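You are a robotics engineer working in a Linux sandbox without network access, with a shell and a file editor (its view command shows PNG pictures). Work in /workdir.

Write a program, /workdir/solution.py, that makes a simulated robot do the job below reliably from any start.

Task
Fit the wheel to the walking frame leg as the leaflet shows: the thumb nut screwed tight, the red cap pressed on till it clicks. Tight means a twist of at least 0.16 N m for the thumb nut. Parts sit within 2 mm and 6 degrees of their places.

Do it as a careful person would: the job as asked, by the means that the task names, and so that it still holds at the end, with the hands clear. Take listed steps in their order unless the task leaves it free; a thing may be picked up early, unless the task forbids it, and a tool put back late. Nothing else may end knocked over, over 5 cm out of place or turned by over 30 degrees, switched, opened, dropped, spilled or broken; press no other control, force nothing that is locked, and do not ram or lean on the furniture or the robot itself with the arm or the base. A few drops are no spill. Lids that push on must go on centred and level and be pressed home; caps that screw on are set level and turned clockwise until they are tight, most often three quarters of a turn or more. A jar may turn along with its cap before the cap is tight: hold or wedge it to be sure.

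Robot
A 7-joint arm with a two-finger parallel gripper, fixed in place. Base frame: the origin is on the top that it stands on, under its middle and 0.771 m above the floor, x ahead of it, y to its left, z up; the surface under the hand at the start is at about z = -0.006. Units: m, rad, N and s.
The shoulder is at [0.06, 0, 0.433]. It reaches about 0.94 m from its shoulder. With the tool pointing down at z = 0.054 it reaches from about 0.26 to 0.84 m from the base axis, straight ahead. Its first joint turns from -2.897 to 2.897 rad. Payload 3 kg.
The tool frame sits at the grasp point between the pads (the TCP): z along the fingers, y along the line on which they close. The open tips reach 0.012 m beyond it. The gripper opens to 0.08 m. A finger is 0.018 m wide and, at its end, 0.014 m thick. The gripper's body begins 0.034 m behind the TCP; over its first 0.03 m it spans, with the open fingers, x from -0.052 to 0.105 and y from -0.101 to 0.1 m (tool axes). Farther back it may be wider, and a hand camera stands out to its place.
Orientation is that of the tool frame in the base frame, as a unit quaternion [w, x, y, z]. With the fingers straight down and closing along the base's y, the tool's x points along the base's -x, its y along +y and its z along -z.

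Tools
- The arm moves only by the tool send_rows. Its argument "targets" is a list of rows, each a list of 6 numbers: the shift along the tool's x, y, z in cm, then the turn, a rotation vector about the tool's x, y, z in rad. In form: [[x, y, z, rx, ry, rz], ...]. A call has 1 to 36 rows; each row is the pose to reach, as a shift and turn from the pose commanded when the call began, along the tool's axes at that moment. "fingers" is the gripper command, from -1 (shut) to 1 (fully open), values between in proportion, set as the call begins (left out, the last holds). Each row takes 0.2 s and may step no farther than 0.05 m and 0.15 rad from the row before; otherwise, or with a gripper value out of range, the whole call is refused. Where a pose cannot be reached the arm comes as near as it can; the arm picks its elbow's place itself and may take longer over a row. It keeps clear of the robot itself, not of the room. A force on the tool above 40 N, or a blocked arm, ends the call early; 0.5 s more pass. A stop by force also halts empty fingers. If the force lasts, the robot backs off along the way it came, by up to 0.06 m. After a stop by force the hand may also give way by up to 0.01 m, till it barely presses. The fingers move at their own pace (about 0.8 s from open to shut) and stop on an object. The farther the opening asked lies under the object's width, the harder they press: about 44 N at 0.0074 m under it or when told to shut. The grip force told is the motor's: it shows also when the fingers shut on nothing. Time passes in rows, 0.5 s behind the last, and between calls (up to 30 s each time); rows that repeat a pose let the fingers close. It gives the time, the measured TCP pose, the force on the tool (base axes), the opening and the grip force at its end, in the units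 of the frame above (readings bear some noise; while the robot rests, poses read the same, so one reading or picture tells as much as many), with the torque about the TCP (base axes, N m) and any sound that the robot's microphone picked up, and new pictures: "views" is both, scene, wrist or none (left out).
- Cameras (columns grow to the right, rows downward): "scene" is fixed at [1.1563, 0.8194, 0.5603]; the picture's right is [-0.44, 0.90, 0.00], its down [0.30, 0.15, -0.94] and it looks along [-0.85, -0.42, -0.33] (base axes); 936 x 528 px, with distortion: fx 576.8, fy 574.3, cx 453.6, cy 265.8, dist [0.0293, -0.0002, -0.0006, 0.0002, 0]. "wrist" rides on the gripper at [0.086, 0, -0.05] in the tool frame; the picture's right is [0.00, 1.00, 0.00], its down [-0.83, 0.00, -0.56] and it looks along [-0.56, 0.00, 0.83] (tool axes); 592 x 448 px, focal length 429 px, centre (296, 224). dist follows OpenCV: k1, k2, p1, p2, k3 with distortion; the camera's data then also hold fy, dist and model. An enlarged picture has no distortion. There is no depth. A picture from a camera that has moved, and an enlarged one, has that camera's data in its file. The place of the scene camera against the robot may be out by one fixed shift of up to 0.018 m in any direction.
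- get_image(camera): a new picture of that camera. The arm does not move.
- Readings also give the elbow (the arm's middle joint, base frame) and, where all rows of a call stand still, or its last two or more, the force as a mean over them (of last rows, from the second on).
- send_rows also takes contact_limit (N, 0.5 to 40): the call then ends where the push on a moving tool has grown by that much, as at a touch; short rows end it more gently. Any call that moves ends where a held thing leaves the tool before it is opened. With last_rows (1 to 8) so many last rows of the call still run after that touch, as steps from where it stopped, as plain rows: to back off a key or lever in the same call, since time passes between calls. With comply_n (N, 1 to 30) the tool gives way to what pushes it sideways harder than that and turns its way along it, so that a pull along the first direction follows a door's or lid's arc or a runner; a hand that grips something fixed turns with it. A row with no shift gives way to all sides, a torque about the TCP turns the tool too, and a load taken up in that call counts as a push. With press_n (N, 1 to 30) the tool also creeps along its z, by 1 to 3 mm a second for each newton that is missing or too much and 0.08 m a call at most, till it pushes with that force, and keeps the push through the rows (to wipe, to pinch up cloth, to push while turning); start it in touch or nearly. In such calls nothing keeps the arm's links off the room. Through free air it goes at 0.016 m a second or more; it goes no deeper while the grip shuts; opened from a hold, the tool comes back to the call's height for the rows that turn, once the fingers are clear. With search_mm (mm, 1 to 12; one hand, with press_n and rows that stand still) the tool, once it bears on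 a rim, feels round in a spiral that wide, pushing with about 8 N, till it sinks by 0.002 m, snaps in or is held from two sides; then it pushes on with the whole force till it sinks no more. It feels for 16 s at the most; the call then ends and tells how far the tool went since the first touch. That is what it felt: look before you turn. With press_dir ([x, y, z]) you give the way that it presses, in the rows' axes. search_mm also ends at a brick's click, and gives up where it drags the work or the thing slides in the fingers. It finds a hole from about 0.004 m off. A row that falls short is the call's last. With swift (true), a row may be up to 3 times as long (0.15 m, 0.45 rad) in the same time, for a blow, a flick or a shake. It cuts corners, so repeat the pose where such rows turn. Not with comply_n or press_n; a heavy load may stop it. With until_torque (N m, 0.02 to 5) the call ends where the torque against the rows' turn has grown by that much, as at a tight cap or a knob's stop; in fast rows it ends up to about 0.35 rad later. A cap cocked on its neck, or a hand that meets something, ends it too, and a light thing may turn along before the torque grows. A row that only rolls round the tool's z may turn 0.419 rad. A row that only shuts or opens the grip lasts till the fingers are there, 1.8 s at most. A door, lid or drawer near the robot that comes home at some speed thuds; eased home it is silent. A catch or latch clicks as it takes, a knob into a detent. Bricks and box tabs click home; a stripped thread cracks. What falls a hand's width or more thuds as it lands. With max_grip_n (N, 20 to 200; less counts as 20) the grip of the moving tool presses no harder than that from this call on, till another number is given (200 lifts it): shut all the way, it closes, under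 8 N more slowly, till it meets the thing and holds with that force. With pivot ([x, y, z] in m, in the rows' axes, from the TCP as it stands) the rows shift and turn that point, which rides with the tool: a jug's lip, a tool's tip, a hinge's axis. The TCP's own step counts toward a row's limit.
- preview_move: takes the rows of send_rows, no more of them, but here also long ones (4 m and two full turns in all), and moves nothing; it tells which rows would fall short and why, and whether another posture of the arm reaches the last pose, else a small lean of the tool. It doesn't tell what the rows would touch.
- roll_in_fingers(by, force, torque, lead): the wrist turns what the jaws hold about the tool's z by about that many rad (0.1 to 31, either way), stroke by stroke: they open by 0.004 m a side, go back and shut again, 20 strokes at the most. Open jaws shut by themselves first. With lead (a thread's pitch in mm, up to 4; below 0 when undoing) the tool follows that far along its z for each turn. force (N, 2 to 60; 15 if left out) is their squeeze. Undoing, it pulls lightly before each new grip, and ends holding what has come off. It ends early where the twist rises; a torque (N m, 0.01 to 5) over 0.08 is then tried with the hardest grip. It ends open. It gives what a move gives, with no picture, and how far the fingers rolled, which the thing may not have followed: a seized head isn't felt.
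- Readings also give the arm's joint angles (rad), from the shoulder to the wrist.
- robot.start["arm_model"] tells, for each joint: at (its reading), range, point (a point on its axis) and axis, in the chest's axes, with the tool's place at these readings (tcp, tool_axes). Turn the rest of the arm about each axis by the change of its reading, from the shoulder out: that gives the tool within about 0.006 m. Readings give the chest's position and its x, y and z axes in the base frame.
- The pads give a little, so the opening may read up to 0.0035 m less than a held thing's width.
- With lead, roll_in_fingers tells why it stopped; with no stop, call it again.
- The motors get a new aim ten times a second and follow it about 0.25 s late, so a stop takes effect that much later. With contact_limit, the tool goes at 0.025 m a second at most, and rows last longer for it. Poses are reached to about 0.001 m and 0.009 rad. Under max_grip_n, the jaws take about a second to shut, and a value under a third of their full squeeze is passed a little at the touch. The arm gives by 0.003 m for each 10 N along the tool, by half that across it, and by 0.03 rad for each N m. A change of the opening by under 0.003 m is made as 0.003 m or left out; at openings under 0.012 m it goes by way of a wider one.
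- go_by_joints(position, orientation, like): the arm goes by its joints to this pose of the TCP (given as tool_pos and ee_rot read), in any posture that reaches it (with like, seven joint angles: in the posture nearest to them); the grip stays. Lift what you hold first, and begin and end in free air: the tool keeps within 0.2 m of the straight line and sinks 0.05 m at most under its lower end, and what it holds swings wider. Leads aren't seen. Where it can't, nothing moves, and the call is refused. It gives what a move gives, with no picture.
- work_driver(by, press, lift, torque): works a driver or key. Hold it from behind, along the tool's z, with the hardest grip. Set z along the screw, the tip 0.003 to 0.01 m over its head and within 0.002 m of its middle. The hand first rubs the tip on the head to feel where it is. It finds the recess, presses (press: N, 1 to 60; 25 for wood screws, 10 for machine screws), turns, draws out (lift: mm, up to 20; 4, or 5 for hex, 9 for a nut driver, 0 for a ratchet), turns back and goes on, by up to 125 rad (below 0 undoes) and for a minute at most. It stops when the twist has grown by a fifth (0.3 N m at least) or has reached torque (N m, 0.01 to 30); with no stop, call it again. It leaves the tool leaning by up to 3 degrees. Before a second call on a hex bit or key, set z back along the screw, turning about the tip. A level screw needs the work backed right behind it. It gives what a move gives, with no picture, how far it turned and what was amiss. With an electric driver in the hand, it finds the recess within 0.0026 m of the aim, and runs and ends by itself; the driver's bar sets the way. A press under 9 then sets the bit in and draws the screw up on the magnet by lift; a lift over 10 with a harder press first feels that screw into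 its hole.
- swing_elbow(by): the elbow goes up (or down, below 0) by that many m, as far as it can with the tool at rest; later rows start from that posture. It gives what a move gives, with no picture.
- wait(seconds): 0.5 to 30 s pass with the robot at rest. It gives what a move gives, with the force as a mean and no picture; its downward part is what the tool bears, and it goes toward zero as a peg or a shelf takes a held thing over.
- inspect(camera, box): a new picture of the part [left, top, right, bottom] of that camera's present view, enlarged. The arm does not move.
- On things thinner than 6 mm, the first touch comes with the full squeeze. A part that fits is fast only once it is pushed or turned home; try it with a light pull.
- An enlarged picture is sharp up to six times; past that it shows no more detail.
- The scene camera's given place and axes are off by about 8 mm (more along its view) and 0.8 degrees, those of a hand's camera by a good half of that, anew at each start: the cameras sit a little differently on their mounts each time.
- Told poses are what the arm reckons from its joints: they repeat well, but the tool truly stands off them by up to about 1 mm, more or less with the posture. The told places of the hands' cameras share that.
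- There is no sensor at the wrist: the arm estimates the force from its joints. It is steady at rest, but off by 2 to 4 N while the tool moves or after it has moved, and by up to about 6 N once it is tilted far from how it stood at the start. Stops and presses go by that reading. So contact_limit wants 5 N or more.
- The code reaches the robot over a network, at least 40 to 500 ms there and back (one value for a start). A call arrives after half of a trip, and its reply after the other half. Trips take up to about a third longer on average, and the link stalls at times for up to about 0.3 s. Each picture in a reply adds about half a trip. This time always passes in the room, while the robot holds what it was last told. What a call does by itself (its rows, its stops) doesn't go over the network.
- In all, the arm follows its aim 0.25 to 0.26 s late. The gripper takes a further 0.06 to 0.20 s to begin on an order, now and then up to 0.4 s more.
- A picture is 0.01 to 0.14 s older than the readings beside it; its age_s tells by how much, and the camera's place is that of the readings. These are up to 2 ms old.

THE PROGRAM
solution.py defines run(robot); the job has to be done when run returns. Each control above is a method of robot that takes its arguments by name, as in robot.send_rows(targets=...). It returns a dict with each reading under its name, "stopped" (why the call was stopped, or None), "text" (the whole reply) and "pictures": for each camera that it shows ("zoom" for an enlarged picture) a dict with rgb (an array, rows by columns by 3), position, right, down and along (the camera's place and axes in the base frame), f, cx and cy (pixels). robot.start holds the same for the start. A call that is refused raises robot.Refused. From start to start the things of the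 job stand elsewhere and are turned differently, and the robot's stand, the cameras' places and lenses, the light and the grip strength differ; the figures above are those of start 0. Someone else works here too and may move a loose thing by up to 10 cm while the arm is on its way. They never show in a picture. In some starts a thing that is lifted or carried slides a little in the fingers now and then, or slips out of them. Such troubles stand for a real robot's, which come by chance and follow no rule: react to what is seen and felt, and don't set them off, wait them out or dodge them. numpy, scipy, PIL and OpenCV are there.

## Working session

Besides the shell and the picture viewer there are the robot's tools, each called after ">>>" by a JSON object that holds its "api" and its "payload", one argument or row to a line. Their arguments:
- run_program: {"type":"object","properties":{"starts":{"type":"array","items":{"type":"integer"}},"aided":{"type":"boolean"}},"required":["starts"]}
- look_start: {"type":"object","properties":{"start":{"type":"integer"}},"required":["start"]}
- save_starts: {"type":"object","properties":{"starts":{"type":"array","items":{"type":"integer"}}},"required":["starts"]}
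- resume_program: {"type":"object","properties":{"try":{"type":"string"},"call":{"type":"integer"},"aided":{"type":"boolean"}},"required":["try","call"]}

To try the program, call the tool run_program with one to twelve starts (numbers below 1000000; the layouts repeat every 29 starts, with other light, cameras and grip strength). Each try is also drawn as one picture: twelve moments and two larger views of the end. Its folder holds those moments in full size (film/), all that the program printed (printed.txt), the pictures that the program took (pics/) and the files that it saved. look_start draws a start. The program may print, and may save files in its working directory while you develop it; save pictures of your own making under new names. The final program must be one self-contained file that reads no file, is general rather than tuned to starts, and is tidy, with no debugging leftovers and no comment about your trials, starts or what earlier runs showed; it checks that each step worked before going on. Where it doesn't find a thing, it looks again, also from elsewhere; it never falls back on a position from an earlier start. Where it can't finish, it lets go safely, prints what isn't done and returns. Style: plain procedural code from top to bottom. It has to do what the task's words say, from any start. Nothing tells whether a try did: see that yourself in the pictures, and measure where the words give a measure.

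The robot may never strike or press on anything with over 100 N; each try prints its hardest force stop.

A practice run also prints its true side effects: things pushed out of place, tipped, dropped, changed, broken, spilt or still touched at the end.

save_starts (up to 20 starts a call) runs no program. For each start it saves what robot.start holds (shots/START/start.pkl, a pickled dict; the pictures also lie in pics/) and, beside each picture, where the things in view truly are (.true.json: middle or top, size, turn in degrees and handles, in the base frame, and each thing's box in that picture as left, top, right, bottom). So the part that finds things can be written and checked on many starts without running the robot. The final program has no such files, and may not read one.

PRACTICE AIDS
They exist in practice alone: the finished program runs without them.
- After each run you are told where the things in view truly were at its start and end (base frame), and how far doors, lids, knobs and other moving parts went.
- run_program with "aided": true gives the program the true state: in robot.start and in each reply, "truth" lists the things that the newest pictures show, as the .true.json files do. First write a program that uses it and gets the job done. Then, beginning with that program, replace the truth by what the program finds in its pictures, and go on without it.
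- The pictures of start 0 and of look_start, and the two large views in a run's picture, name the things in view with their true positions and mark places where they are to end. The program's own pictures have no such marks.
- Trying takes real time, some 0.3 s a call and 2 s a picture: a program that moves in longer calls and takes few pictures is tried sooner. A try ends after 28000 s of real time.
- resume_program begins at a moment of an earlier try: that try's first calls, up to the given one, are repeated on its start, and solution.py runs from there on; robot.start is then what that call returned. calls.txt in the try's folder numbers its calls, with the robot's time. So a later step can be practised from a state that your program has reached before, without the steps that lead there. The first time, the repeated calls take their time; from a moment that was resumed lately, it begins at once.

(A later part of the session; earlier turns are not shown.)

>>> {"api": "run_program", "payload": {
  "starts": [103,97,99,100,101,102,104,105,106,116]
}}

```text
start 103: the program ran to its end; ended at 679 s after 393 calls; force stops 0; side effects: none; picture: runs/028_start103/film.png
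truly, at the start (base frame, m): walking frame leg middle [0.056, 0.487, 0.049], turned 75.0 degrees; axle spacer middle [0.186, 0.529, 0.001], turned -89.0 degrees; ball bearing middle [0.162, 0.462, -0.001], turned 55.0 degrees; frame wheel middle [0.188, 0.815, 0.012], turned 143.0 degrees; ball bearing middle [0.122, 0.369, -0.001], turned 75.0 degrees; thick washer middle [0.209, 0.679, 0.005], turned 75.0 degrees; thumb nut middle [0.152, 0.692, 0.003], turned 158.0 degrees; axle cap middle [0.165, 0.637, 0.003], turned -162.0 degrees
truly, at the end (base frame, m): walking frame leg middle [0.055, 0.488, 0.049], turned 75.0 degrees; frame wheel middle [0.089, 0.613, 0.054], turned 144.0 degrees; ball bearing middle [0.089, 0.613, 0.069], turned 76.0 degrees; thumb nut middle [0.088, 0.613, 0.085], turned -22.0 degrees; axle cap middle [0.088, 0.613, 0.101], turned -161.0 degrees; crusher lever middle [-0.087, 0.686, 0.136], turned to 80.0 degrees (shut 0.0, open 80.0); wheel jig middle [0.121, 0.605, 0.005], turned 75.0 degrees; tablet crusher middle [-0.069, 0.757, 0.025], turned 165.0 degrees; right hearing aid middle [-0.179, 0.614, 0.001], turned 75.0 degrees; hearing aid dish middle [-0.185, 0.591, -0.001], turned 75.0 degrees; left hearing aid middle [-0.19, 0.57, 0.001], turned 75.0 degrees; tablet middle [0.053, 0.906, -0.002], turned 165.0 degrees; tablet middle [0.014, 0.917, -0.002], turned 165.0 degrees; comb middle [-0.158, 0.419, -0.006], turned 73.0 degrees; sunday lid middle [-0.091, 0.904, 0.015], turned to -0.0 degrees (shut 0.0, open 115.0); rechargeable battery middle [-0.244, 0.721, 0.017], turned 165.0 degrees
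truly, parts that move: crusher lever turns from 0 (shut) to 80 (open) degrees: 80 at the start, 80 to 80 on the way, 80 at the end; sunday lid turns from 0 (shut) to 115 (open) degrees: -0 at the start, -0 to -0 on the way, -0 at the end; top hearing drawer slides from 0 (shut) to 380 (open) mm: 37 at the start, 37 to 37 on the way, 37 at the end
Done: the wheel is fitted, the nut is tight and the cap has clicked on.

start 97: the program ran to its end; ended at 585 s after 392 calls; force stops 0; side effects: none; picture: runs/028_start97/film.png
truly, at the start (base frame, m): walking frame leg middle [0.186, 0.325, 0.051], turned 48.0 degrees; axle spacer middle [0.345, 0.296, 0.003], turned -24.0 degrees; ball bearing middle [0.249, 0.247, 0.002], turned 64.0 degrees; frame wheel middle [0.451, 0.576, 0.015], turned -73.0 degrees; ball bearing middle [0.308, 0.239, -0.002], turned 45.0 degrees; thick washer middle [0.404, 0.424, 0.008], turned 48.0 degrees; thumb nut middle [0.348, 0.411, 0.006], turned -28.0 degrees; axle cap middle [0.309, 0.48, 0.005], turned -24.0 degrees; crusher lever middle [0.146, 0.566, 0.139], turned to 80.0 degrees (shut 0.0, open 80.0); wheel jig middle [0.295, 0.398, 0.008], turned 48.0 degrees; left hearing aid middle [0.002, 0.508, 0.004], turned 48.0 degrees; hearing aid dish middle [0.017, 0.525, 0.002], turned 48.0 degrees; comb middle [-0.037, 0.359, -0.003], turned 46.0 degrees; tablet crusher middle [0.195, 0.62, 0.028], turned 138.0 degrees; toothbrush middle [-0.104, 0.404, 0.003], turned 52.0 degrees; rechargeable battery middle [0.023, 0.667, 0.02], turned 138.0 degrees
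truly, at the end (base frame, m): walking frame leg middle [0.183, 0.321, 0.051], turned 48.0 degrees; frame wheel middle [0.267, 0.416, 0.056], turned -75.0 degrees; ball bearing middle [0.268, 0.416, 0.07], turned 56.0 degrees; thumb nut middle [0.267, 0.416, 0.086], turned -49.0 degrees; axle cap middle [0.267, 0.416, 0.102], turned -24.0 degrees; crusher lever middle [0.146, 0.566, 0.139], turned to 80.0 degrees (shut 0.0, open 80.0); wheel jig middle [0.295, 0.398, 0.008], turned 48.0 degrees; tablet crusher middle [0.195, 0.62, 0.028], turned 138.0 degrees; right hearing aid middle [0.032, 0.543, 0.004], turned 48.0 degrees; hearing aid dish middle [0.017, 0.525, 0.002], turned 48.0 degrees; left hearing aid middle [0.002, 0.508, 0.004], turned 48.0 degrees; tablet middle [0.371, 0.698, 0.001], turned 138.0 degrees; comb middle [-0.037, 0.359, -0.003], turned 46.0 degrees; tablet middle [0.342, 0.725, 0.001], turned 138.0 degrees; sunday lid middle [0.242, 0.761, 0.018], turned to -0.0 degrees (shut 0.0, open 115.0); rechargeable battery middle [0.023, 0.667, 0.02], turned 138.0 degrees
truly, parts that move: crusher lever turns from 0 (shut) to 80 (open) degrees: 80 at the start, 80 to 80 on the way, 80 at the end; top hearing drawer slides from 0 (shut) to 380 (open) mm: 0 at the start, 0 to 0 on the way, 0 at the end; top tablet drawer slides from 0 (shut) to 380 (open) mm: 0 at the start, 0 to 0 on the way, 0 at the end; sunday lid turns from 0 (shut) to 115 (open) degrees: -0 at the start, -0 to -0 on the way, -0 at the end
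Done: the wheel is fitted, the nut is tight and the cap has clicked on.

start 99: the program ran to its end; ended at 596 s after 375 calls; force stops 0; side effects: none; picture: runs/028_start99/film.png
truly, at the start (base frame, m): walking frame leg middle [0.15, 0.343, 0.05], turned 54.0 degrees; axle spacer middle [0.111, 0.475, -0.004], turned 53.0 degrees; ball bearing middle [0.237, 0.238, -0.002], turned -63.0 degrees; frame wheel middle [0.4, 0.602, 0.012], turned -114.0 degrees; ball bearing middle [0.17, 0.204, -0.002], turned 54.0 degrees; thick washer middle [0.37, 0.47, 0.004], turned 54.0 degrees; thumb nut middle [0.328, 0.493, 0.002], turned -49.0 degrees; axle cap middle [0.233, 0.554, 0.002], turned -113.0 degrees; wheel jig middle [0.257, 0.431, 0.004], turned 54.0 degrees
truly, at the end (base frame, m): walking frame leg middle [0.149, 0.341, 0.05], turned 54.0 degrees; frame wheel middle [0.228, 0.449, 0.055], turned -110.0 degrees; ball bearing middle [0.228, 0.449, 0.071], turned 46.0 degrees; thumb nut middle [0.228, 0.449, 0.087], turned -170.0 degrees; axle cap middle [0.228, 0.449, 0.104], turned -113.0 degrees; crusher lever middle [0.093, 0.584, 0.134], turned to 80.0 degrees (shut 0.0, open 80.0); wheel jig middle [0.257, 0.431, 0.004], turned 54.0 degrees; tablet crusher middle [0.136, 0.643, 0.023], turned 144.0 degrees; right hearing aid middle [-0.018, 0.55, -0.001], turned 54.0 degrees; hearing aid dish middle [-0.032, 0.531, -0.003], turned 54.0 degrees; left hearing aid middle [-0.045, 0.512, -0.001], turned 54.0 degrees; tablet middle [0.304, 0.737, -0.003], turned 144.0 degrees; tablet middle [0.272, 0.761, -0.003], turned 144.0 degrees; comb middle [-0.07, 0.36, -0.007], turned 52.0 degrees; sunday lid middle [0.169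, 0.787, 0.014], turned to -0.0 degrees (shut 0.0, open 115.0); tablet middle [0.33, 0.774, -0.003], turned 144.0 degrees
truly, parts that move: crusher lever turns from 0 (shut) to 80 (open) degrees: 80 at the start, 80 to 80 on the way, 80 at the end; sunday lid turns from 0 (shut) to 115 (open) degrees: -0 at the start, -0 to -0 on the way, -0 at the end; top hearing drawer slides from 0 (shut) to 380 (open) mm: 54.3 at the start, 54.3 to 54.3 on the way, 54.3 at the end; top tablet drawer slides from 0 (shut) to 380 (open) mm: 0 at the start, 0 to 0 on the way, 0 at the end
Done: the wheel is fitted, the nut is tight and the cap has clicked on.

start 100: the program ran to its end; ended at 629 s after 328 calls; force stops 1, the hardest at 40 N; side effects: none; picture: runs/028_start100/film.png
truly, at the start (base frame, m): walking frame leg middle [0.317, 0.045, 0.048], turned -2.0 degrees; axle spacer middle [0.462, -0.041, 0.001], turned 59.0 degrees; ball bearing middle [0.288, -0.097, -0.003], turned -27.0 degrees; frame wheel middle [0.732, -0.004, 0.012], turned -116.0 degrees; ball bearing middle [0.242, -0.077, -0.001], turned 93.0 degrees; thick washer middle [0.534, -0.061, 0.005], turned -2.0 degrees; thumb nut middle [0.593, -0.094, 0.003], turned 72.0 degrees; axle cap middle [0.552, -0.024, 0.002], turned -141.0 degrees; wheel jig middle [0.443, 0.007, 0.005], turned -2.0 degrees
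truly, at the end (base frame, m): walking frame leg middle [0.316, 0.044, 0.048], turned -2.0 degrees; frame wheel middle [0.443, 0.039, 0.053], turned -116.0 degrees; ball bearing middle [0.444, 0.04, 0.068], turned 48.0 degrees; thumb nut middle [0.444, 0.039, 0.083], turned -108.0 degrees; axle cap middle [0.444, 0.039, 0.099], turned -141.0 degrees; crusher lever middle [0.478, 0.228, 0.136], turned to 80.0 degrees (shut 0.0, open 80.0); wheel jig middle [0.443, 0.007, 0.005], turned -2.0 degrees; tablet crusher middle [0.552, 0.225, 0.025], turned 88.0 degrees; right hearing aid middle [0.388, 0.302, 0.001], turned -2.0 degrees; hearing aid dish middle [0.365, 0.302, -0.001], turned -2.0 degrees; left hearing aid middle [0.342, 0.303, 0.001], turned -2.0 degrees; tablet middle [0.724, 0.138, -0.002], turned 88.0 degrees; comb middle [0.202, 0.239, -0.006], turned -4.0 degrees; tablet middle [0.725, 0.178, -0.002], turned 88.0 degrees; sunday lid middle [0.69, 0.278, 0.015], turned to -0.0 degrees (shut 0.0, open 115.0); rechargeable battery middle [0.478, 0.388, 0.017], turned 88.0 degrees
truly, parts that move: crusher lever turns from 0 (shut) to 80 (open) degrees: 80 at the start, 80 to 80 on the way, 80 at the end; top hearing drawer slides from 0 (shut) to 380 (open) mm: 0 at the start, 0 to 0 on the way, 0 at the end; top tablet drawer slides from 0 (shut) to 380 (open) mm: 0 at the start, 0 to 0 on the way, 0 at the end; sunday lid turns from 0 (shut) to 115 (open) degrees: -0 at the start, -0 to -0 on the way, -0 at the end
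Done: the wheel is fitted, the nut is tight and the cap has clicked on.

start 101: the program ran to its end; ended at 645 s after 360 calls; force stops 0; side effects: none; picture: runs/028_start101/film.png
truly, at the start (base frame, m): walking frame leg middle [0.381, 0.035, 0.052], turned -4.0 degrees; axle spacer middle [0.46, -0.062, 0.005], turned -57.0 degrees; ball bearing middle [0.288, -0.104, 0.001], turned -147.0 degrees; frame wheel middle [0.726, -0.003, 0.016], turned -4.0 degrees; ball bearing middle [0.362, -0.109, 0.001], turned -73.0 degrees; thick washer middle [0.595, -0.078, 0.008], turned -4.0 degrees; thumb nut middle [0.675, -0.108, 0.007], turned 21.0 degrees; axle cap middle [0.528, -0.077, 0.006], turned 18.0 degrees; wheel jig middle [0.506, -0.006, 0.008], turned -4.0 degrees; crusher lever middle [0.548, 0.213, 0.139], turned to 80.0 degrees (shut 0.0, open 80.0)
truly, at the end (base frame, m): walking frame leg middle [0.379, 0.035, 0.052], turned -4.0 degrees; ball bearing middle [0.507, 0.025, 0.072], turned -146.0 degrees; frame wheel middle [0.507, 0.026, 0.057], turned -5.0 degrees; thick washer middle [0.507, 0.026, 0.077], turned -5.0 degrees; thumb nut middle [0.507, 0.026, 0.088], turned 129.0 degrees; axle cap middle [0.507, 0.026, 0.103], turned 17.0 degrees; crusher lever middle [0.548, 0.213, 0.139], turned to 80.0 degrees (shut 0.0, open 80.0); wheel jig middle [0.506, -0.006, 0.008], turned -4.0 degrees; tablet crusher middle [0.621, 0.208, 0.028], turned 86.0 degrees; right hearing aid middle [0.46, 0.289, 0.004], turned -4.0 degrees; hearing aid dish middle [0.436, 0.291, 0.002], turned -4.0 degrees; left hearing aid middle [0.414, 0.293, 0.004], turned -4.0 degrees; tablet middle [0.79, 0.116, 0.002], turned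 86.0 degrees; tablet middle [0.793, 0.156, 0.002], turned 86.0 degrees; comb middle [0.272, 0.232, -0.002], turned -6.0 degrees; sunday lid middle [0.761, 0.257, 0.019], turned to -0.0 degrees (shut 0.0, open 115.0)
truly, parts that move: crusher lever turns from 0 (shut) to 80 (open) degrees: 80 at the start, 80 to 80 on the way, 80 at the end; top hearing drawer slides from 0 (shut) to 380 (open) mm: 0 at the start, 0 to 0 on the way, 0 at the end; top tablet drawer slides from 0 (shut) to 380 (open) mm: 0 at the start, 0 to 0 on the way, 0 at the end; sunday lid turns from 0 (shut) to 115 (open) degrees: -0 at the start, -0 to -0 on the way, -0 at the end
Done: the wheel is fitted, the nut is tight and the cap has clicked on.

start 102: the program ran to its end; ended at 717 s after 349 calls; force stops 0; side effects: none; picture: runs/028_start102/film.png
truly, at the start (base frame, m): walking frame leg middle [0.183, 0.309, 0.055], turned 45.0 degrees; axle spacer middle [0.144, 0.419, 0.001], turned -64.0 degrees; ball bearing middle [0.295, 0.193, -0.001], turned -33.0 degrees; frame wheel middle [0.49, 0.588, 0.017], turned 43.0 degrees; ball bearing middle [0.182, 0.167, 0.003], turned 45.0 degrees; thick washer middle [0.421, 0.402, 0.009], turned 45.0 degrees; thumb nut middle [0.354, 0.448, 0.007], turned -44.0 degrees; axle cap middle [0.459, 0.464, 0.006], turned -99.0 degrees; wheel jig middle [0.303, 0.381, 0.009], turned 45.0 degrees; crusher lever middle [0.164, 0.556, 0.139], turned to 80.0 degrees (shut 0.0, open 80.0); tablet crusher middle [0.215, 0.608, 0.028], turned 135.0 degrees
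truly, at the end (base frame, m): walking frame leg middle [0.181, 0.306, 0.055], turned 45.0 degrees; frame wheel middle [0.276, 0.402, 0.06], turned 44.0 degrees; ball bearing middle [0.276, 0.402, 0.076], turned 15.0 degrees; thumb nut middle [0.276, 0.402, 0.092], turned -99.0 degrees; axle cap middle [0.276, 0.402, 0.109], turned -99.0 degrees; crusher lever middle [0.164, 0.556, 0.139], turned to 80.0 degrees (shut 0.0, open 80.0); wheel jig middle [0.303, 0.381, 0.009], turned 45.0 degrees; tablet crusher middle [0.215, 0.608, 0.028], turned 135.0 degrees; right hearing aid middle [0.048, 0.539, 0.004], turned 45.0 degrees; hearing aid dish middle [0.032, 0.522, 0.002], turned 45.0 degrees; left hearing aid middle [0.016, 0.506, 0.004], turned 45.0 degrees; tablet middle [0.395, 0.676, 0.002], turned 135.0 degrees; comb middle [-0.031, 0.359, -0.003], turned 43.0 degrees; tablet middle [0.367, 0.704, 0.002], turned 135.0 degrees; sunday lid middle [0.269, 0.746, 0.018], turned to -0.0 degrees (shut 0.0, open 115.0); rechargeable battery middle [0.045, 0.663, 0.02], turned 135.0 degrees
truly, parts that move: crusher lever turns from 0 (shut) to 80 (open) degrees: 80 at the start, 80 to 80 on the way, 80 at the end; sunday lid turns from 0 (shut) to 115 (open) degrees: -0 at the start, -0 to -0 on the way, -0 at the end; top hearing drawer slides from 0 (shut) to 380 (open) mm: 65 at the start, 65 to 65 on the way, 65 at the end; top tablet drawer slides from 0 (shut) to 380 (open) mm: 0 at the start, 0 to 0 on the way, 0 at the end
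Done: the wheel is fitted, the nut is tight and the cap has clicked on.

start 104: the program ran to its end; ended at 747 s after 361 calls; force stops 0; side effects: none; picture: runs/028_start104/film.png
truly, at the start (base frame, m): walking frame leg middle [0.395, 0.029, 0.05], turned -5.0 degrees; axle spacer middle [0.515, -0.04, 0.002], turned 139.0 degrees; ball bearing middle [0.404, -0.074, 0.0], turned 162.0 degrees; frame wheel middle [0.806, -0.038, 0.013], turned -13.0 degrees; ball bearing middle [0.287, -0.059, 0.0], turned -5.0 degrees; thick washer middle [0.615, -0.091, 0.005], turned -5.0 degrees; thumb nut middle [0.681, -0.111, 0.003], turned -26.0 degrees; axle cap middle [0.6, 0.039, 0.003], turned -14.0 degrees; crusher lever middle [0.569, 0.203, 0.136], turned to 80.0 degrees (shut 0.0, open 80.0); right hearing aid middle [0.482, 0.281, 0.001], turned -5.0 degrees; hearing aid dish middle [0.459, 0.283, -0.001], turned -5.0 degrees; left hearing aid middle [0.436, 0.285, 0.001], turned -5.0 degrees; tablet crusher middle [0.642, 0.197, 0.025], turned 85.0 degrees; rechargeable battery middle [0.576, 0.363, 0.017], turned 85.0 degrees; rechargeable battery middle [0.606, 0.361, 0.017], turned 85.0 degrees; hearing aid dryer start button middle [0.545, 0.433, 0.05], slid to -0.0 (shut 0.0, open 0.003)
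truly, at the end (base frame, m): walking frame leg middle [0.395, 0.029, 0.05], turned -5.0 degrees; frame wheel middle [0.527, 0.017, 0.056], turned -13.0 degrees; ball bearing middle [0.528, 0.018, 0.071], turned 0.0 degrees; thumb nut middle [0.527, 0.017, 0.088], turned -87.0 degrees; axle cap middle [0.527, 0.017, 0.104], turned -15.0 degrees; crusher lever middle [0.569, 0.203, 0.136], turned to 80.0 degrees (shut 0.0, open 80.0); wheel jig middle [0.524, -0.016, 0.005], turned -5.0 degrees; tablet crusher middle [0.642, 0.197, 0.025], turned 85.0 degrees; hearing aid dish middle [0.459, 0.283, -0.001], turned -5.0 degrees; left hearing aid middle [0.436, 0.285, 0.001], turned -5.0 degrees; tablet middle [0.81, 0.103, -0.001], turned 85.0 degrees; tablet middle [0.813, 0.143, -0.001], turned 85.0 degrees; comb middle [0.294, 0.226, -0.006], turned -7.0 degrees; sunday lid middle [0.783, 0.244, 0.015], turned to -0.0 degrees (shut 0.0, open 115.0); rechargeable battery middle [0.576, 0.363, 0.017], turned 85.0 degrees; rechargeable battery middle [0.606, 0.361, 0.017], turned 85.0 degrees
truly, parts that move: crusher lever turns from 0 (shut) to 80 (open) degrees: 80 at the start, 80 to 80 on the way, 80 at the end; hearing aid dryer start button slides from 0 (shut) to 3 (open) mm: -0 at the start, -0 to -0 on the way, -0 at the end; top hearing drawer slides from 0 (shut) to 380 (open) mm: 0 at the start, 0 to 0 on the way, 0 at the end; top tablet drawer slides from 0 (shut) to 380 (open) mm: 0 at the start, 0 to 0 on the way, 0 at the end; sunday lid turns from 0 (shut) to 115 (open) degrees: -0 at the start, -0 to -0 on the way, -0 at the end
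Done: the wheel is fitted, the nut is tight and the cap has clicked on.

start 105: the program ran to its end; ended at 614 s after 363 calls; force stops 0; side effects: none; picture: runs/028_start105/film.png
truly, at the start (base frame, m): walking frame leg middle [0.011, 0.394, 0.05], turned 81.0 degrees; axle spacer middle [0.16, 0.485, 0.0], turned 159.0 degrees; ball bearing middle [0.165, 0.391, -0.004], turned -42.0 degrees; frame wheel middle [0.128, 0.768, 0.012], turned 33.0 degrees; ball bearing middle [0.155, 0.344, -0.003], turned 79.0 degrees; thick washer middle [0.15, 0.61, 0.004], turned 81.0 degrees; thumb nut middle [0.021, 0.583, 0.002], turned 88.0 degrees; axle cap middle [0.096, 0.577, 0.002], turned -54.0 degrees; crusher lever middle [-0.149, 0.583, 0.134], turned to 80.0 degrees (shut 0.0, open 80.0); comb middle [-0.191, 0.31, -0.007], turned 79.0 degrees; left hearing aid middle [-0.239, 0.456, -0.001], turned 81.0 degrees; hearing aid dish middle [-0.236, 0.478, -0.003], turned 81.0 degrees; wheel jig middle [0.066, 0.523, 0.004], turned 81.0 degrees; toothbrush middle [-0.272, 0.311, -0.001], turned 85.0 degrees; tablet crusher middle [-0.138, 0.655, 0.023], turned 171.0 degrees; rechargeable battery middle [-0.308, 0.601, 0.015], turned 171.0 degrees
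truly, at the end (base frame, m): walking frame leg middle [0.012, 0.392, 0.05], turned 81.0 degrees; frame wheel middle [0.032, 0.526, 0.055], turned 33.0 degrees; ball bearing middle [0.033, 0.526, 0.071], turned 74.0 degrees; thumb nut middle [0.032, 0.526, 0.088], turned -174.0 degrees; axle cap middle [0.032, 0.526, 0.105], turned -69.0 degrees; crusher lever middle [-0.149, 0.583, 0.134], turned to 80.0 degrees (shut 0.0, open 80.0); wheel jig middle [0.066, 0.523, 0.004], turned 81.0 degrees; tablet crusher middle [-0.138, 0.655, 0.023], turned 171.0 degrees; hearing aid dish middle [-0.236, 0.478, -0.003], turned 81.0 degrees; left hearing aid middle [-0.239, 0.456, -0.001], turned 81.0 degrees; tablet middle [-0.032, 0.816, -0.003], turned 171.0 degrees; tablet middle [-0.072, 0.822, -0.003], turned 171.0 degrees; comb middle [-0.191, 0.31, -0.007], turned 79.0 degrees; sunday lid middle [-0.175, 0.799, 0.014], turned to -0.0 degrees (shut 0.0, open 115.0); tablet middle [-0.025, 0.861, -0.003], turned 171.0 degrees; rechargeable battery middle [-0.308, 0.601, 0.015], turned 171.0 degrees
truly, parts that move: crusher lever turns from 0 (shut) to 80 (open) degrees: 80 at the start, 80 to 80 on the way, 80 at the end; top hearing drawer slides from 0 (shut) to 380 (open) mm: 0 at the start, 0 to 0 on the way, 0 at the end; top tablet drawer slides from 0 (shut) to 380 (open) mm: 66.4 at the start, 66.4 to 66.4 on the way, 66.4 at the end; saturday lid turns from 0 (shut) to 115 (open) degrees: -0 at the start, -0 to -0 on the way, -0 at the end; friday lid turns from 0 (shut) to 115 (open) degrees: -0 at the start, -0 to -0 on the way, -0 at the end; thursday lid turns from 0 (shut) to 115 (open) degrees: -0 at the start, -0 to -0 on the way, -0 at the end; wednesday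 lid turns from 0 (shut) to 115 (open) degrees: -0 at the start, -0 to -0 on the way, -0 at the end; tuesday lid turns from 0 (shut) to 115 (open) degrees: -0 at the start, -0 to -0 on the way, -0 at the end
Done: the wheel is fitted, the nut is tight and the cap has clicked on.

start 106: the program ran to its end; ended at 623 s after 339 calls; force stops 0; side effects: none; picture: runs/028_start106/film.png
truly, at the start (base frame, m): walking frame leg middle [0.156, 0.285, 0.052], turned 51.0 degrees; axle spacer middle [0.292, 0.277, 0.003], turned 19.0 degrees; ball bearing middle [0.276, 0.197, 0.0], turned -27.0 degrees; frame wheel middle [0.429, 0.578, 0.015], turned -111.0 degrees; ball bearing middle [0.227, 0.209, 0.001], turned 5.0 degrees; thick washer middle [0.382, 0.4, 0.007], turned 51.0 degrees; thumb nut middle [0.462, 0.442, 0.005], turned 176.0 degrees; axle cap middle [0.325, 0.378, 0.004], turned 0.0 degrees
truly, at the end (base frame, m): walking frame leg middle [0.155, 0.283, 0.052], turned 51.0 degrees; ball bearing middle [0.239, 0.388, 0.073], turned -25.0 degrees; frame wheel middle [0.239, 0.388, 0.058], turned -108.0 degrees; thumb nut middle [0.239, 0.388, 0.09], turned 145.0 degrees; axle cap middle [0.239, 0.388, 0.106], turned -1.0 degrees; crusher lever middle [0.111, 0.528, 0.137], turned to 80.0 degrees (shut 0.0, open 80.0); wheel jig middle [0.267, 0.367, 0.007], turned 51.0 degrees; tablet crusher middle [0.158, 0.585, 0.026], turned 141.0 degrees; hearing aid dish middle [-0.016, 0.482, 0.0], turned 51.0 degrees; left hearing aid middle [-0.031, 0.464, 0.002], turned 51.0 degrees; tablet middle [0.33, 0.67, 0.0], turned 141.0 degrees; tablet middle [0.299, 0.695, 0.0], turned 141.0 degrees; comb middle [-0.063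, 0.313, -0.004], turned 49.0 degrees; sunday lid middle [0.198, 0.727, 0.017], turned to -0.0 degrees (shut 0.0, open 115.0); tablet middle [0.359, 0.705, 0.0], turned 141.0 degrees; rechargeable battery middle [-0.017, 0.624, 0.018], turned 141.0 degrees
truly, parts that move: crusher lever turns from 0 (shut) to 80 (open) degrees: 80 at the start, 80 to 80 on the way, 80 at the end; sunday lid turns from 0 (shut) to 115 (open) degrees: -0 at the start, -0 to -0 on the way, -0 at the end; top hearing drawer slides from 0 (shut) to 380 (open) mm: 0 at the start, 0 to 0 on the way, 0 at the end; top tablet drawer slides from 0 (shut) to 380 (open) mm: 0 at the start, 0 to 0 on the way, 0 at the end
Done: the wheel is fitted, the nut is tight and the cap has clicked on.

start 116: the program ran to its end; ended at 621 s after 342 calls; force stops 0; side effects: none; picture: runs/028_start116/film.png
truly, at the start (base frame, m): walking frame leg middle [0.19, 0.33, 0.051], turned 51.0 degrees; axle spacer middle [0.328, 0.276, 0.002], turned 38.0 degrees; ball bearing middle [0.259, 0.263, 0.002], turned -92.0 degrees; frame wheel middle [0.443, 0.624, 0.015], turned -35.0 degrees; ball bearing middle [0.3, 0.232, 0.0], turned 43.0 degrees; thick washer middle [0.408, 0.441, 0.007], turned 51.0 degrees; thumb nut middle [0.393, 0.366, 0.005], turned 123.0 degrees; axle cap middle [0.49, 0.504, 0.005], turned -29.0 degrees; wheel jig middle [0.297, 0.41, 0.007], turned 51.0 degrees; crusher lever middle [0.142, 0.571, 0.138], turned to 80.0 degrees (shut 0.0, open 80.0); tablet crusher middle [0.188, 0.628, 0.027], turned 141.0 degrees; tablet middle [0.361, 0.713, 0.001], turned 141.0 degrees
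truly, at the end (base frame, m): walking frame leg middle [0.188, 0.328, 0.051], turned 51.0 degrees; frame wheel middle [0.27, 0.428, 0.056], turned -36.0 degrees; thumb nut middle [0.27, 0.428, 0.088], turned -168.0 degrees; axle cap middle [0.27, 0.428, 0.103], turned -29.0 degrees; crusher lever middle [0.142, 0.571, 0.138], turned to 80.0 degrees (shut 0.0, open 80.0); wheel jig middle [0.297, 0.41, 0.007], turned 51.0 degrees; tablet crusher middle [0.188, 0.628, 0.027], turned 141.0 degrees; hearing aid dish middle [0.014, 0.525, 0.001], turned 51.0 degrees; tablet middle [0.361, 0.713, 0.001], turned 141.0 degrees; tablet middle [0.33, 0.738, 0.001], turned 141.0 degrees; comb middle [-0.033, 0.357, -0.003], turned 49.0 degrees; sunday lid middle [0.229, 0.77, 0.018], turned to -0.0 degrees (shut 0.0, open 115.0); tablet middle [0.39, 0.747, 0.001], turned 141.0 degrees; rechargeable battery middle [0.014, 0.667, 0.019], turned 141.0 degrees; rechargeable battery middle [0.033, 0.69, 0.019], turned 141.0 degrees; tablet counting tray middle [0.374, 0.76, -0.001], turned 51.0 degrees
truly, parts that move: crusher lever turns from 0 (shut) to 80 (open) degrees: 80 at the start, 80 to 80 on the way, 80 at the end; sunday lid turns from 0 (shut) to 115 (open) degrees: -0 at the start, -0 to -0 on the way, -0 at the end; top hearing drawer slides from 0 (shut) to 380 (open) mm: 47 at the start, 47 to 47 on the way, 47 at the end; top tablet drawer slides from 0 (shut) to 380 (open) mm: 59.3 at the start, 59.3 to 59.3 on the way, 59.3 at the end; monday lid turns from 0 (shut) to 115 (open) degrees: -0 at the start, -0 to -0 on the way, -0 at the end
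Done: the wheel is fitted, the nut is tight and the cap has clicked on.
```

```bash
cd /workdir && python3 sm.py 028 2>&1 | cut -c1-400 | head -120
```

```text
97: see_a | spa#51 h0.8 | bea#79 h22.8 press h1.0 press h0.8 | whe#152 put_d #193 THUD #193 LEFT #193hover=F lost #197put_on_axle=F put_d h0.4 | bea#248 h5.7 press h0.3 | was#302 h-0.3 | nut#325 h7.5 screw h0.6 | cap#364 #384 SNAP h0.6
99: see_a | spa#53 h0.0 | bea#78 h26.8 press h-0.0 | whe#134 put_d h-0.6 | bea#193 put_d h12.8 press h-0.2 | was#271 h-0.3 | nut#293 put_d h7.9 screw h0.2 | cap#345 #367 SNAP h0.0
100: see_a | spa#53 h0.6 | bea#78 h22.2 press h0.0 | whe#135 h-0.1 | bea#168 put_d h7.2 press #232 FSTOP h0.5 | was#237 h0.1 | nut#259 h7.9 screw h0.1 | cap#298 #320 SNAP h0.7
101: see_a | spa#53 low(25 height_on spacer 0.54) h-0.3 | bea#77 h35.8 press h-0.4 | whe#141 low(45 fit_lying@reac wheel 0.12) lost #163pick=F h-0.4 | bea#198 h7.0 press h-0.2 | was#250 h-0.3 | nut#273 h9.7 screw h0.2 | cap#312 put_d #352 SNAP h0.4
102: see_a | spa#53 h-1.7 | bea#79 h32.4 press h0.3 | whe#136 h0.4 | bea#170 #177 OOR #178 OOR #179 OOR #180 OOR #181pick=F put_d h17.9 press h0.4 | was#243 h0.2 | nut#264 put_d h9.9 screw h0.5 | cap#320 #341 SNAP h0.6
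103: see_a | spa#51 h0.2 | bea#77 h23.7 press h0.0 | whe#135 put_d h0.2 | bea#191 h7.5 press h0.1 | was#246 h-0.4 | nut#269 #277 LEFT lost #281pick=F put_d h9.3 screw h0.1 | cap#339 low(86 fit_lying@reac cap 0.19) lost #347pick=F put_d #385 SNAP h1.0
104: see_a | spa#54 h0.4 | bea#75 #87 THUD #87 LEFT #87hover=F lost #91put_on_axle=F h37.4 press h0.0 | whe#144 put_d h-0.1 | bea#200 h19.8 press h10.6 press h0.3 | was#269 h-0.1 | nut#290 h10.8 screw h0.3 | cap#330 #353 SNAP h0.2
105: see_a | spa#53 low(25 height_on spacer 0.53) h-0.5 | bea#84 h38.8 press h0.1 | whe#154 put_d put_d h-0.2 | bea#222 h11.3 press h-0.5 | was#275 h-0.5 | nut#296 h8.7 screw h0.0 | cap#336 #355 SNAP h0.7
106: see_a | spa#52 low(25 height_on spacer 0.54) h-0.7 | bea#80 h26.7 press h0.2 | whe#139 put_d h0.3 | bea#190 h7.1 press h0.6 | was#251 h0.0 | nut#271 h9.6 screw h0.5 | cap#313 #331 SNAP h0.7
116: see_a | spa#53 h1.1 | bea#80 h23.9 press h0.0 | whe#137 low(49 fit_lying@reac wheel 0.17) lost #162pick=F h-0.0 | bea#202 h6.6 press h0.3 | was#255 h0.4 | nut#278 h10.2 screw h0.6 | cap#314 #334 SNAP h0.5
```

```bash
cd /workdir && cat src/a_base.py src/shapes.py
```

```text
"""Fits the wheel to the walking frame leg.

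The leaflet's order is spacer, bearing, wheel, bearing, washer, thumb nut, cap.
The scene camera finds the mat, the wrist camera does all the measuring: it is
first calibrated on one of the parts, and from then on the outlines of the parts
and of the axle are fitted to enlarged pictures, on the mat, in the fingers and
on the axle. Lengths are in metres and in the base frame unless marked as mm.
"""
import cv2
import numpy as np
from scipy.optimize import least_squares
from scipy.spatial.transform import Rotation

MM = 0.001
UP = np.array([0.0, 0.0, 1.0])

TIP = 0.012             # the fingertips, beyond the TCP
PALM = 0.034            # the gripper's body, behind the TCP
FULL_OPENING = 0.08
GIVE = 0.0003           # of the arm, for each newton along the tool
MAT_THICKNESS = 0.004
TRAVEL_HEIGHT = 0.165   # of the TCP over the mat
RISKY = 10.0            # the cost of a pose that reaches far out beside the mat
GOOD_FIT = 0.55         # the share of an outline that has to lie on edges
PITCH = 0.0015          # of the axle's thread
FULL_TORQUE = 0.25      # N m, to which the nut is tightened
PROOF_TORQUE = 0.22     # N m, which it then has to stand

ARM = {}                # the latest readings
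MODEL = {}              # the arm's joints and the wrist camera's mount
KIT = {}                # the mat, the axle, the loose parts and the fitted ones


class Trouble(Exception):
    """A step did not work."""


# ---------------------------------------------------------------- geometry

def unit(v):
    return v / np.maximum(np.linalg.norm(v, axis=-1, keepdims=True), 1e-12)


def turn(vector):
    return Rotation.from_rotvec(vector).as_matrix()


def rotvec(matrix):
    return Rotation.from_matrix(matrix).as_rotvec()


def heading(angle):
    return np.stack([np.cos(angle), np.sin(angle), np.zeros_like(angle)], -1)


def angle_between(a, b):
    return float(np.arccos(np.clip(unit(a) @ unit(b), -1, 1)))


def swing(a, b):
    """The shortest rotation that takes direction a to direction b."""
    return turn(unit(np.cross(a, b)) * angle_between(a, b))


def hand(yaw, lean=0.0):
    """Fingers down with the camera's side toward yaw; lean raises that side."""
    x = heading(yaw)
    return np.column_stack([x, np.cross(-UP, x), -UP]) @ turn([0, lean, 0])


def yaw_of(R):
    return np.arctan2(R[0, 1], -R[1, 1])


def bearing_of(p):
    """Direction and level distance of a point from the shoulder."""
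    d = p - MODEL["shoulder"]
    return np.arctan2(d[1], d[0]), np.hypot(d[0], d[1])


def wrist_roll(p, R):
    """The last joint's angle for this pose, within its range."""
    middle = MODEL["range"][6].mean()
    return (bearing_of(p)[0] - yaw_of(R) - middle) % (2 * np.pi) - np.pi + middle


# -------------------------------------------------------------- kinematics

def forward(q):
    """TCP, tool axes and Jacobian at these joint angles."""
    R, t = np.eye(3), MODEL["chest"]
    axes, points = [], []
    turns = turn(MODEL["axis"] * (q - MODEL["at"])[:, None])
    for axis, point, T in zip(MODEL["axis"], MODEL["point"], turns):
        axes.append(R @ axis)
        points.append(R @ point + t)
        t, R = t + R @ (point - T @ point), R @ T
    tcp, axes = R @ MODEL["tcp"] + t, np.array(axes)
    jacobian = np.vstack([np.cross(axes, tcp - np.array(points)).T, axes.T])
    return tcp, R @ MODEL["tool_axes"].T, jacobian


def posture(p, R):
    """Elbow-up joint angles for a pose, or None if it is not comfortably in reach."""
    q = np.array([bearing_of(p)[0], 0.5, 0.0, 2.2, 0.0, 0.44, wrist_roll(p, R)])
    freedom = np.array([1, 1, 0.5, 1, 0.4, 1, 1])
    for _ in range(40):
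        tcp, axes, jacobian = forward(q)
        error = np.r_[p - tcp, rotvec(R @ axes.T)]
        if np.abs(error).max() < 5e-4:
            low, high = MODEL["range"].T
            inside = np.all((q > low + 0.05) & (q < high - 0.04))
            return q if inside and q[3] > 0.75 and abs(q[2]) < 0.8 and abs(q[4]) < 1.2 else None
        A = jacobian * freedom
        step = freedom * (A.T @ np.linalg.solve(A @ A.T + 1e-4 * np.eye(6), error))
        q = q + step * min(1.0, 0.4 / np.abs(step).max())
    return None


# ------------------------------------------------------------------ motion

def read(reply):
    w, x, y, z = reply["ee_rot"]
    ARM.update(p=np.array(reply["tool_pos"]), R=Rotation.from_quat([x, y, z, w]).as_matrix(),
               q=np.array(reply["joint angles"]), width=reply["grip_width"],
               force=np.array(reply["contact_force"]), stopped=reply["stopped"], text=reply["text"])
    ARM["heard"] = ARM.get("heard", "") + reply["text"].partition("heard:")[2].partition("\n")[0]
    return reply


def turned_from(R):
    return np.linalg.norm(rotvec(ARM["R"].T @ R))


def line(p0, R0, p1, R1, step):
    """Poses along a straight line; the hand turns the way that the wrist allows."""
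    yaws = [bearing_of(p)[0] + np.pi - wrist_roll(p, R) for p, R in ((p0, R0), (p1, R1))]
    leans = [rotvec(hand(yaw).T @ R) for yaw, R in zip(yaws, (R0, R1))]
    sweep = abs(yaws[1] - yaws[0]) + np.linalg.norm(leans[1] - leans[0])
    count = int(max(1, np.ceil(np.linalg.norm(p1 - p0) / step), np.ceil(sweep / 0.13)))
    return [(p0 + (p1 - p0) * k,
             hand(yaws[0] + (yaws[1] - yaws[0]) * k) @ turn(leans[0] + (leans[1] - leans[0]) * k))
            for k in np.arange(1, count + 1) / count]


def as_rows(poses):
    return [np.r_[100 * ARM["R"].T @ (p - ARM["p"]), rotvec(ARM["R"].T @ R)].tolist()
            for p, R in poses]


def move(robot, p, R=None, step=0.03, rest=0, **options):
    """Moves in a straight line. False if the move was stopped or fell short."""
    R = ARM["R"] if R is None else R
    for _ in range(12):
        poses = line(ARM["p"], ARM["R"], p, R, step)
        last = len(poses) <= 20
        read(robot.send_rows(targets=as_rows(poses + poses[-1:] * rest if last else poses[:18]),
                             **options))
        if ARM["stopped"] or "out of reach" in ARM["text"]:
            return False
        if last:
            return True
    return False


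def settle(robot, p, R, within=0.5 * MM):
    """Takes out what is left of a move's error across the vertical."""
    for _ in range(3):
        if np.linalg.norm((p - ARM["p"]) * [1, 1, 0.3]) > within or turned_from(R) > 25 * within:
            move(robot, p, R, rest=1)


def feel(robot, p, limit, R=None):
    """Moves slowly toward p. False if a push of that many newtons keeps the tool from getting there."""
    for _ in range(4):
        before, width = ARM["p"], ARM["width"]
        if move(robot, p, R, step=0.004, contact_limit=limit):
            return True
        if np.linalg.norm(ARM["p"] - before) < MM or ARM["width"] < width - 0.004:
            break
    return np.linalg.norm(p - ARM["p"]) < 0.7 * MM


def ease(robot, p, R, back, limit):
    """Feels its way to p from the side that back points to, and crawls the last of it. False at a touch."""
    return feel(robot, p + 0.005 * back, limit, R) and move(robot, p, R, step=MM, contact_limit=limit)


def push(robot, p, R, force):
    """Pushes straight down: to p, to that force or to a snap. Short steps take out the arm's give."""
    rest, heard, slid, strain = ARM["force"][2], ARM["heard"], 0.0, np.zeros(3)
    for _ in range(40):
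        height, room = ARM["p"][2], force - (ARM["force"][2] - rest)
        if room < 1 or height - p[2] < 0.7 * MM or ARM["heard"].count("snap") > heard.count("snap"):
            break
        depth = min(slid + np.clip(room * GIVE, MM, 2.5 * MM), 0.006)
        aim = np.r_[p[:2], max(p[2], height - depth)]
        if not move(robot, aim, R, step=0.003, contact_limit=float(max(room + 2, 6))):
            return
        slid, strain = max(height - ARM["p"][2], 0), strain + aim - ARM["p"]
    move(robot, ARM["p"] - strain, step=0.004)


def set_jaws(robot, opening):
    fingers = float(np.clip(2 * opening / FULL_OPENING - 1, -1, 1))
    if abs(ARM["width"] - opening) > 1.5 * MM:
        read(robot.send_rows(targets=[[0.0] * 6] * 2, fingers=fingers))


def lifted(p):
    """The point at travel height, and in easy reach, from which p is approached."""
    angle, distance = bearing_of(p)
    level = MODEL["shoulder"] * [1, 1, 0] + heading(angle) * np.clip(distance, 0.36, 0.76)
    return level + UP * max(p[2], KIT["mat_z"] + TRAVEL_HEIGHT)


def sweep(robot, p, R):
    """A move through free air. Long ones go by the joints, which keeps the elbow up and the wrist round."""
    q = posture(p, R)
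    if q is None or np.abs(q - ARM["q"]).max() < 0.35:
        return move(robot, p, R, step=0.035)
    x, y, z, w = Rotation.from_matrix(R).as_quat()
    try:
        read(robot.go_by_joints(position=p.tolist(), orientation=[w, x, y, z], like=q.tolist()))
    except robot.Refused:
        return move(robot, p, R, step=0.035)
    return not ARM["stopped"]


def over_mat(p):
    """The nearest point to p at which the hand can turn without sweeping past the mat's sides."""
    along, across, up = on_mat(p)
    return from_mat(along, np.clip(across, -0.06, 0.06), up)


def travel(robot, p, R):
    """Goes to a pose: straight if it is near and the way is clear, else at travel height. False if it failed."""
    if posture(p, R) is None:
        return False
    start, end = lifted(ARM["p"]), lifted(p)
    legs = [(move, start, ARM["R"]), (sweep, end, R), (move, p, R)]
    if short_cut(p, R):
        legs = legs[2:]
    elif abs(wrist_roll(p, R) - wrist_roll(ARM["p"], ARM["R"])) > 0.3:
        legs[1:2] = [(sweep, lifted(over_mat(start)), ARM["R"]), (sweep, lifted(over_mat(end)), R), (sweep, end, R)]
    for go, point, axes in legs:
        if np.linalg.norm(point - ARM["p"]) > 0.004 or turned_from(axes) > 0.03:
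            if not go(robot, point, axes) and (ARM["stopped"] or np.linalg.norm(point - ARM["p"]) > 0.03):
                return False
    return np.linalg.norm(p - ARM["p"]) < 0.008 and turned_from(R) < 0.06


def wake(robot):
    read(robot.start)
    MODEL.update({key: np.array(value, float) for key, value in robot.start["arm_model"].items()})
    MODEL["chest"] = np.array(robot.start["chest position"])
    MODEL["shoulder"] = MODEL["chest"] + MODEL["point"][1]
    wrist = robot.start["pictures"]["wrist"]
    told = np.column_stack([wrist["right"], wrist["down"], wrist["along"]])
    MODEL.update(mount_R=ARM["R"].T @ told, mount_p=ARM["R"].T @ (wrist["position"] - ARM["p"]),
                 lens={key: wrist[key] for key in ("f", "cx", "cy")}, frame=wrist["rgb"].shape[1::-1],
                 fix=np.zeros(6))


# ----------------------------------------------------------------- cameras

def project(view, points):
    """Pixels and depths of points."""
    local = (points - view["p"]) @ view["R"]
    depth = np.maximum(local[..., 2], 1e-4)
    return local[..., :2] / depth[..., None] * view["f"] + [view["cx"], view["cy"]], depth


def ray(view, pixel):
    return unit(view["R"] @ [pixel[0] - view["cx"], pixel[1] - view["cy"], view["f"]])


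def on_level(view, pixel, z):
    direction = ray(view, pixel)
    return view["p"] + direction * (z - view["p"][2]) / min(direction[2], -1e-3)


def corrected(p, R, fix):
    """A told place of the wrist camera, put right by the calibration."""
    return {"p": p + R @ fix[:3], "R": R @ turn(fix[3:])}


def wrist_view(p, R):
    """The wrist camera as it would stand with the tool in this pose."""
    return {**MODEL["lens"], **corrected(p + R @ MODEL["mount_p"], R @ MODEL["mount_R"], MODEL["fix"])}


def seeing(point, R, distance):
    """Where the TCP has to be for the wrist camera to look straight at a point from that distance."""
    view = wrist_view(np.zeros(3), R)
    return point - view["p"] - distance * view["R"][:, 2]


def as_view(picture):
    told = np.column_stack([picture["right"], picture["down"], picture["along"]])
    told = picture["position"], Rotation.from_matrix(told).as_matrix()
    return {"rgb": picture["rgb"], "f": picture["f"], "cx": picture["cx"] - 0.5, "cy": picture["cy"] - 0.5,
            "told": told, "tool": (ARM["p"], ARM["R"], ARM["width"]), **corrected(*told, MODEL["fix"])}


def wide_picture(robot):
    return as_view(robot.get_image(camera="wrist")["pictures"]["wrist"])


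def close_picture(robot, point, reach):
    """An enlarged wrist picture of all that lies within reach of a point."""
    width, height = MODEL["frame"]
    pixel, depth = project(wrist_view(ARM["p"], ARM["R"]), point)
    half = np.clip(reach * MODEL["lens"]["f"] / depth, height / 12, height / 2) * np.array([width / height, 1])
    pixel = np.clip(pixel, half, [width, height] - half)
    box = np.clip(np.r_[pixel - half, pixel + half].round(), 0, [width, height] * 2)
    return as_view(robot.inspect(camera="wrist", box=box.astype(int).tolist())["pictures"]["zoom"])



# The kit's proportions, in mm about the middle of each part and about the tip of the axle.
# Tips is how far down the fingertips take it. Rims are (radius, height), walls (radius, low, high)
# and solids (inner, outer, low, high).
SHAPES = {
    "spacer": {"radius": 9.62, "height": 11.46, "tips": -4.4,
               "rims": [(9.26, 5.73), (5.97, 5.73), (9.6, 5.25), (9.6, -5.4)],
               "walls": [(9.55, -4.5, 4.5)], "solids": [(6.2, 9.2, -5.2, 5.1)]},
    "bearing": {"radius": 12.39, "height": 7.72, "tips": -3.0,
                "rims": [(11.87, 3.8), (10.47, 3.9), (7.45, 3.9), (5.74, 3.85), (12.41, 3.3), (12.38, -3.4)],
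                "walls": [(12.39, -2.5, 2.5)], "solids": [(6.1, 12.2, -3.2, 3.1)]},
    "wheel": {"radius": 59.7, "height": 34.35, "tips": 6.5,
              "rims": [(19.05, 17.2), (13.7, 17.4), (47.85, 12.1), (43.75, 12.0),
                       (59.65, 7.0), (59.6, -6.7), (53.5, -12.0)],
              "walls": [], "solids": [(14.3, 18.7, -16.8, 16.8), (44.0, 54.0, -11.7, 11.7), (0, 59.0, -6.4, 6.7)]},
    "washer": {"radius": 11.44, "height": 3.99, "tips": -3.2,
               "rims": [(11.15, 2.0), (5.52, 2.0), (11.43, 1.5), (11.42, -1.55)],
               "walls": [], "solids": [(5.9, 11.2, -1.4, 1.35)]},
    "nut": {"radius": 16.25, "height": 15.4, "tips": -4.0, "lobes": 0.04,
            "rims": [(15.62, 7.5), (5.28, 7.85), (15.62, -7.3)],
            "walls": [], "solids": [(5.6, 14.8, -7.1, 7.3)]},
    "cap": {"radius": 9.62, "height": 14.46, "tips": -4.0,
            "rims": [(9.6, 4.3), (9.6, -6.95)],
            "walls": [(9.6, -6.0, 3.5)], "solids": [(0, 9.4, -6.8, 4.0)]},
    "axle": {"radius": 4.68, "height": 108.0,
             "rims": [(3.82, 0.0), (3.85, -1.42)],
             "walls": [(4.68, -16.0, -2.5)], "solids": [(0, 3.7, -1.3, -0.05)]},
}
DISH = (19.05, 43.75)   # the wheel's hollow, from its hub to its rim

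# The leg and the blocks of its jig: from and to along the leg, half width, and top (mm from the axle's tip).
LEG = [(-283, -19, 13, -81), (-19, 19, 19.5, -79), (19, 35, 19.5, -84),
       (-249, -224, 27.5, -84), (-145, -120, 27.5, -84), (-62, -37, 27.5, -84)]

# How each kind shows from above: a mix of log red, green and blue, the radius (mm) at which that
# is strong, radii at which it is weak, the height (mm), and the least contrast worth a closer look.
DARK = (0, -1, 0)
MARKS = {
    "washer": ((0, 1, -1), 8.5, (1, 16), 11, 0.05),
    "nut": ((-1, 0, 1), 8.5, (21,), 13, 0.2),
    "cap": ((1, -1, 0), 5, (15,), 11, 0.2),
    "bearing": ((1, -1, 0), 9, (2, 16), 6, 0.02),
    "spacer": (DARK, 7.5, (15,), 8, 0.2),
    "wheel": (DARK, 54, (33, 70), 27, 0.04),
    "axle": (DARK, 16, (30,), 28, 0.1),
}
LEAST_TINT = {"washer": 0.35, "nut": 0.25, "cap": 0.42, "bearing": 0.05}

# The leaflet's order. Each part has the height of its middle when seated, against the axle's tip,
# and how far over that seat the fingers have to let it go at the latest (both in mm).
STEPS = [("spacer", -73.4, 3.0), ("bearing", -63.7, 3.0), ("wheel", -49.7, -1.5), ("bearing", -33.6, 7.0),
         ("washer", -27.9, 2.5), ("nut", -17.7, 5.0), ("cap", -2.1, -3.0)]
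```

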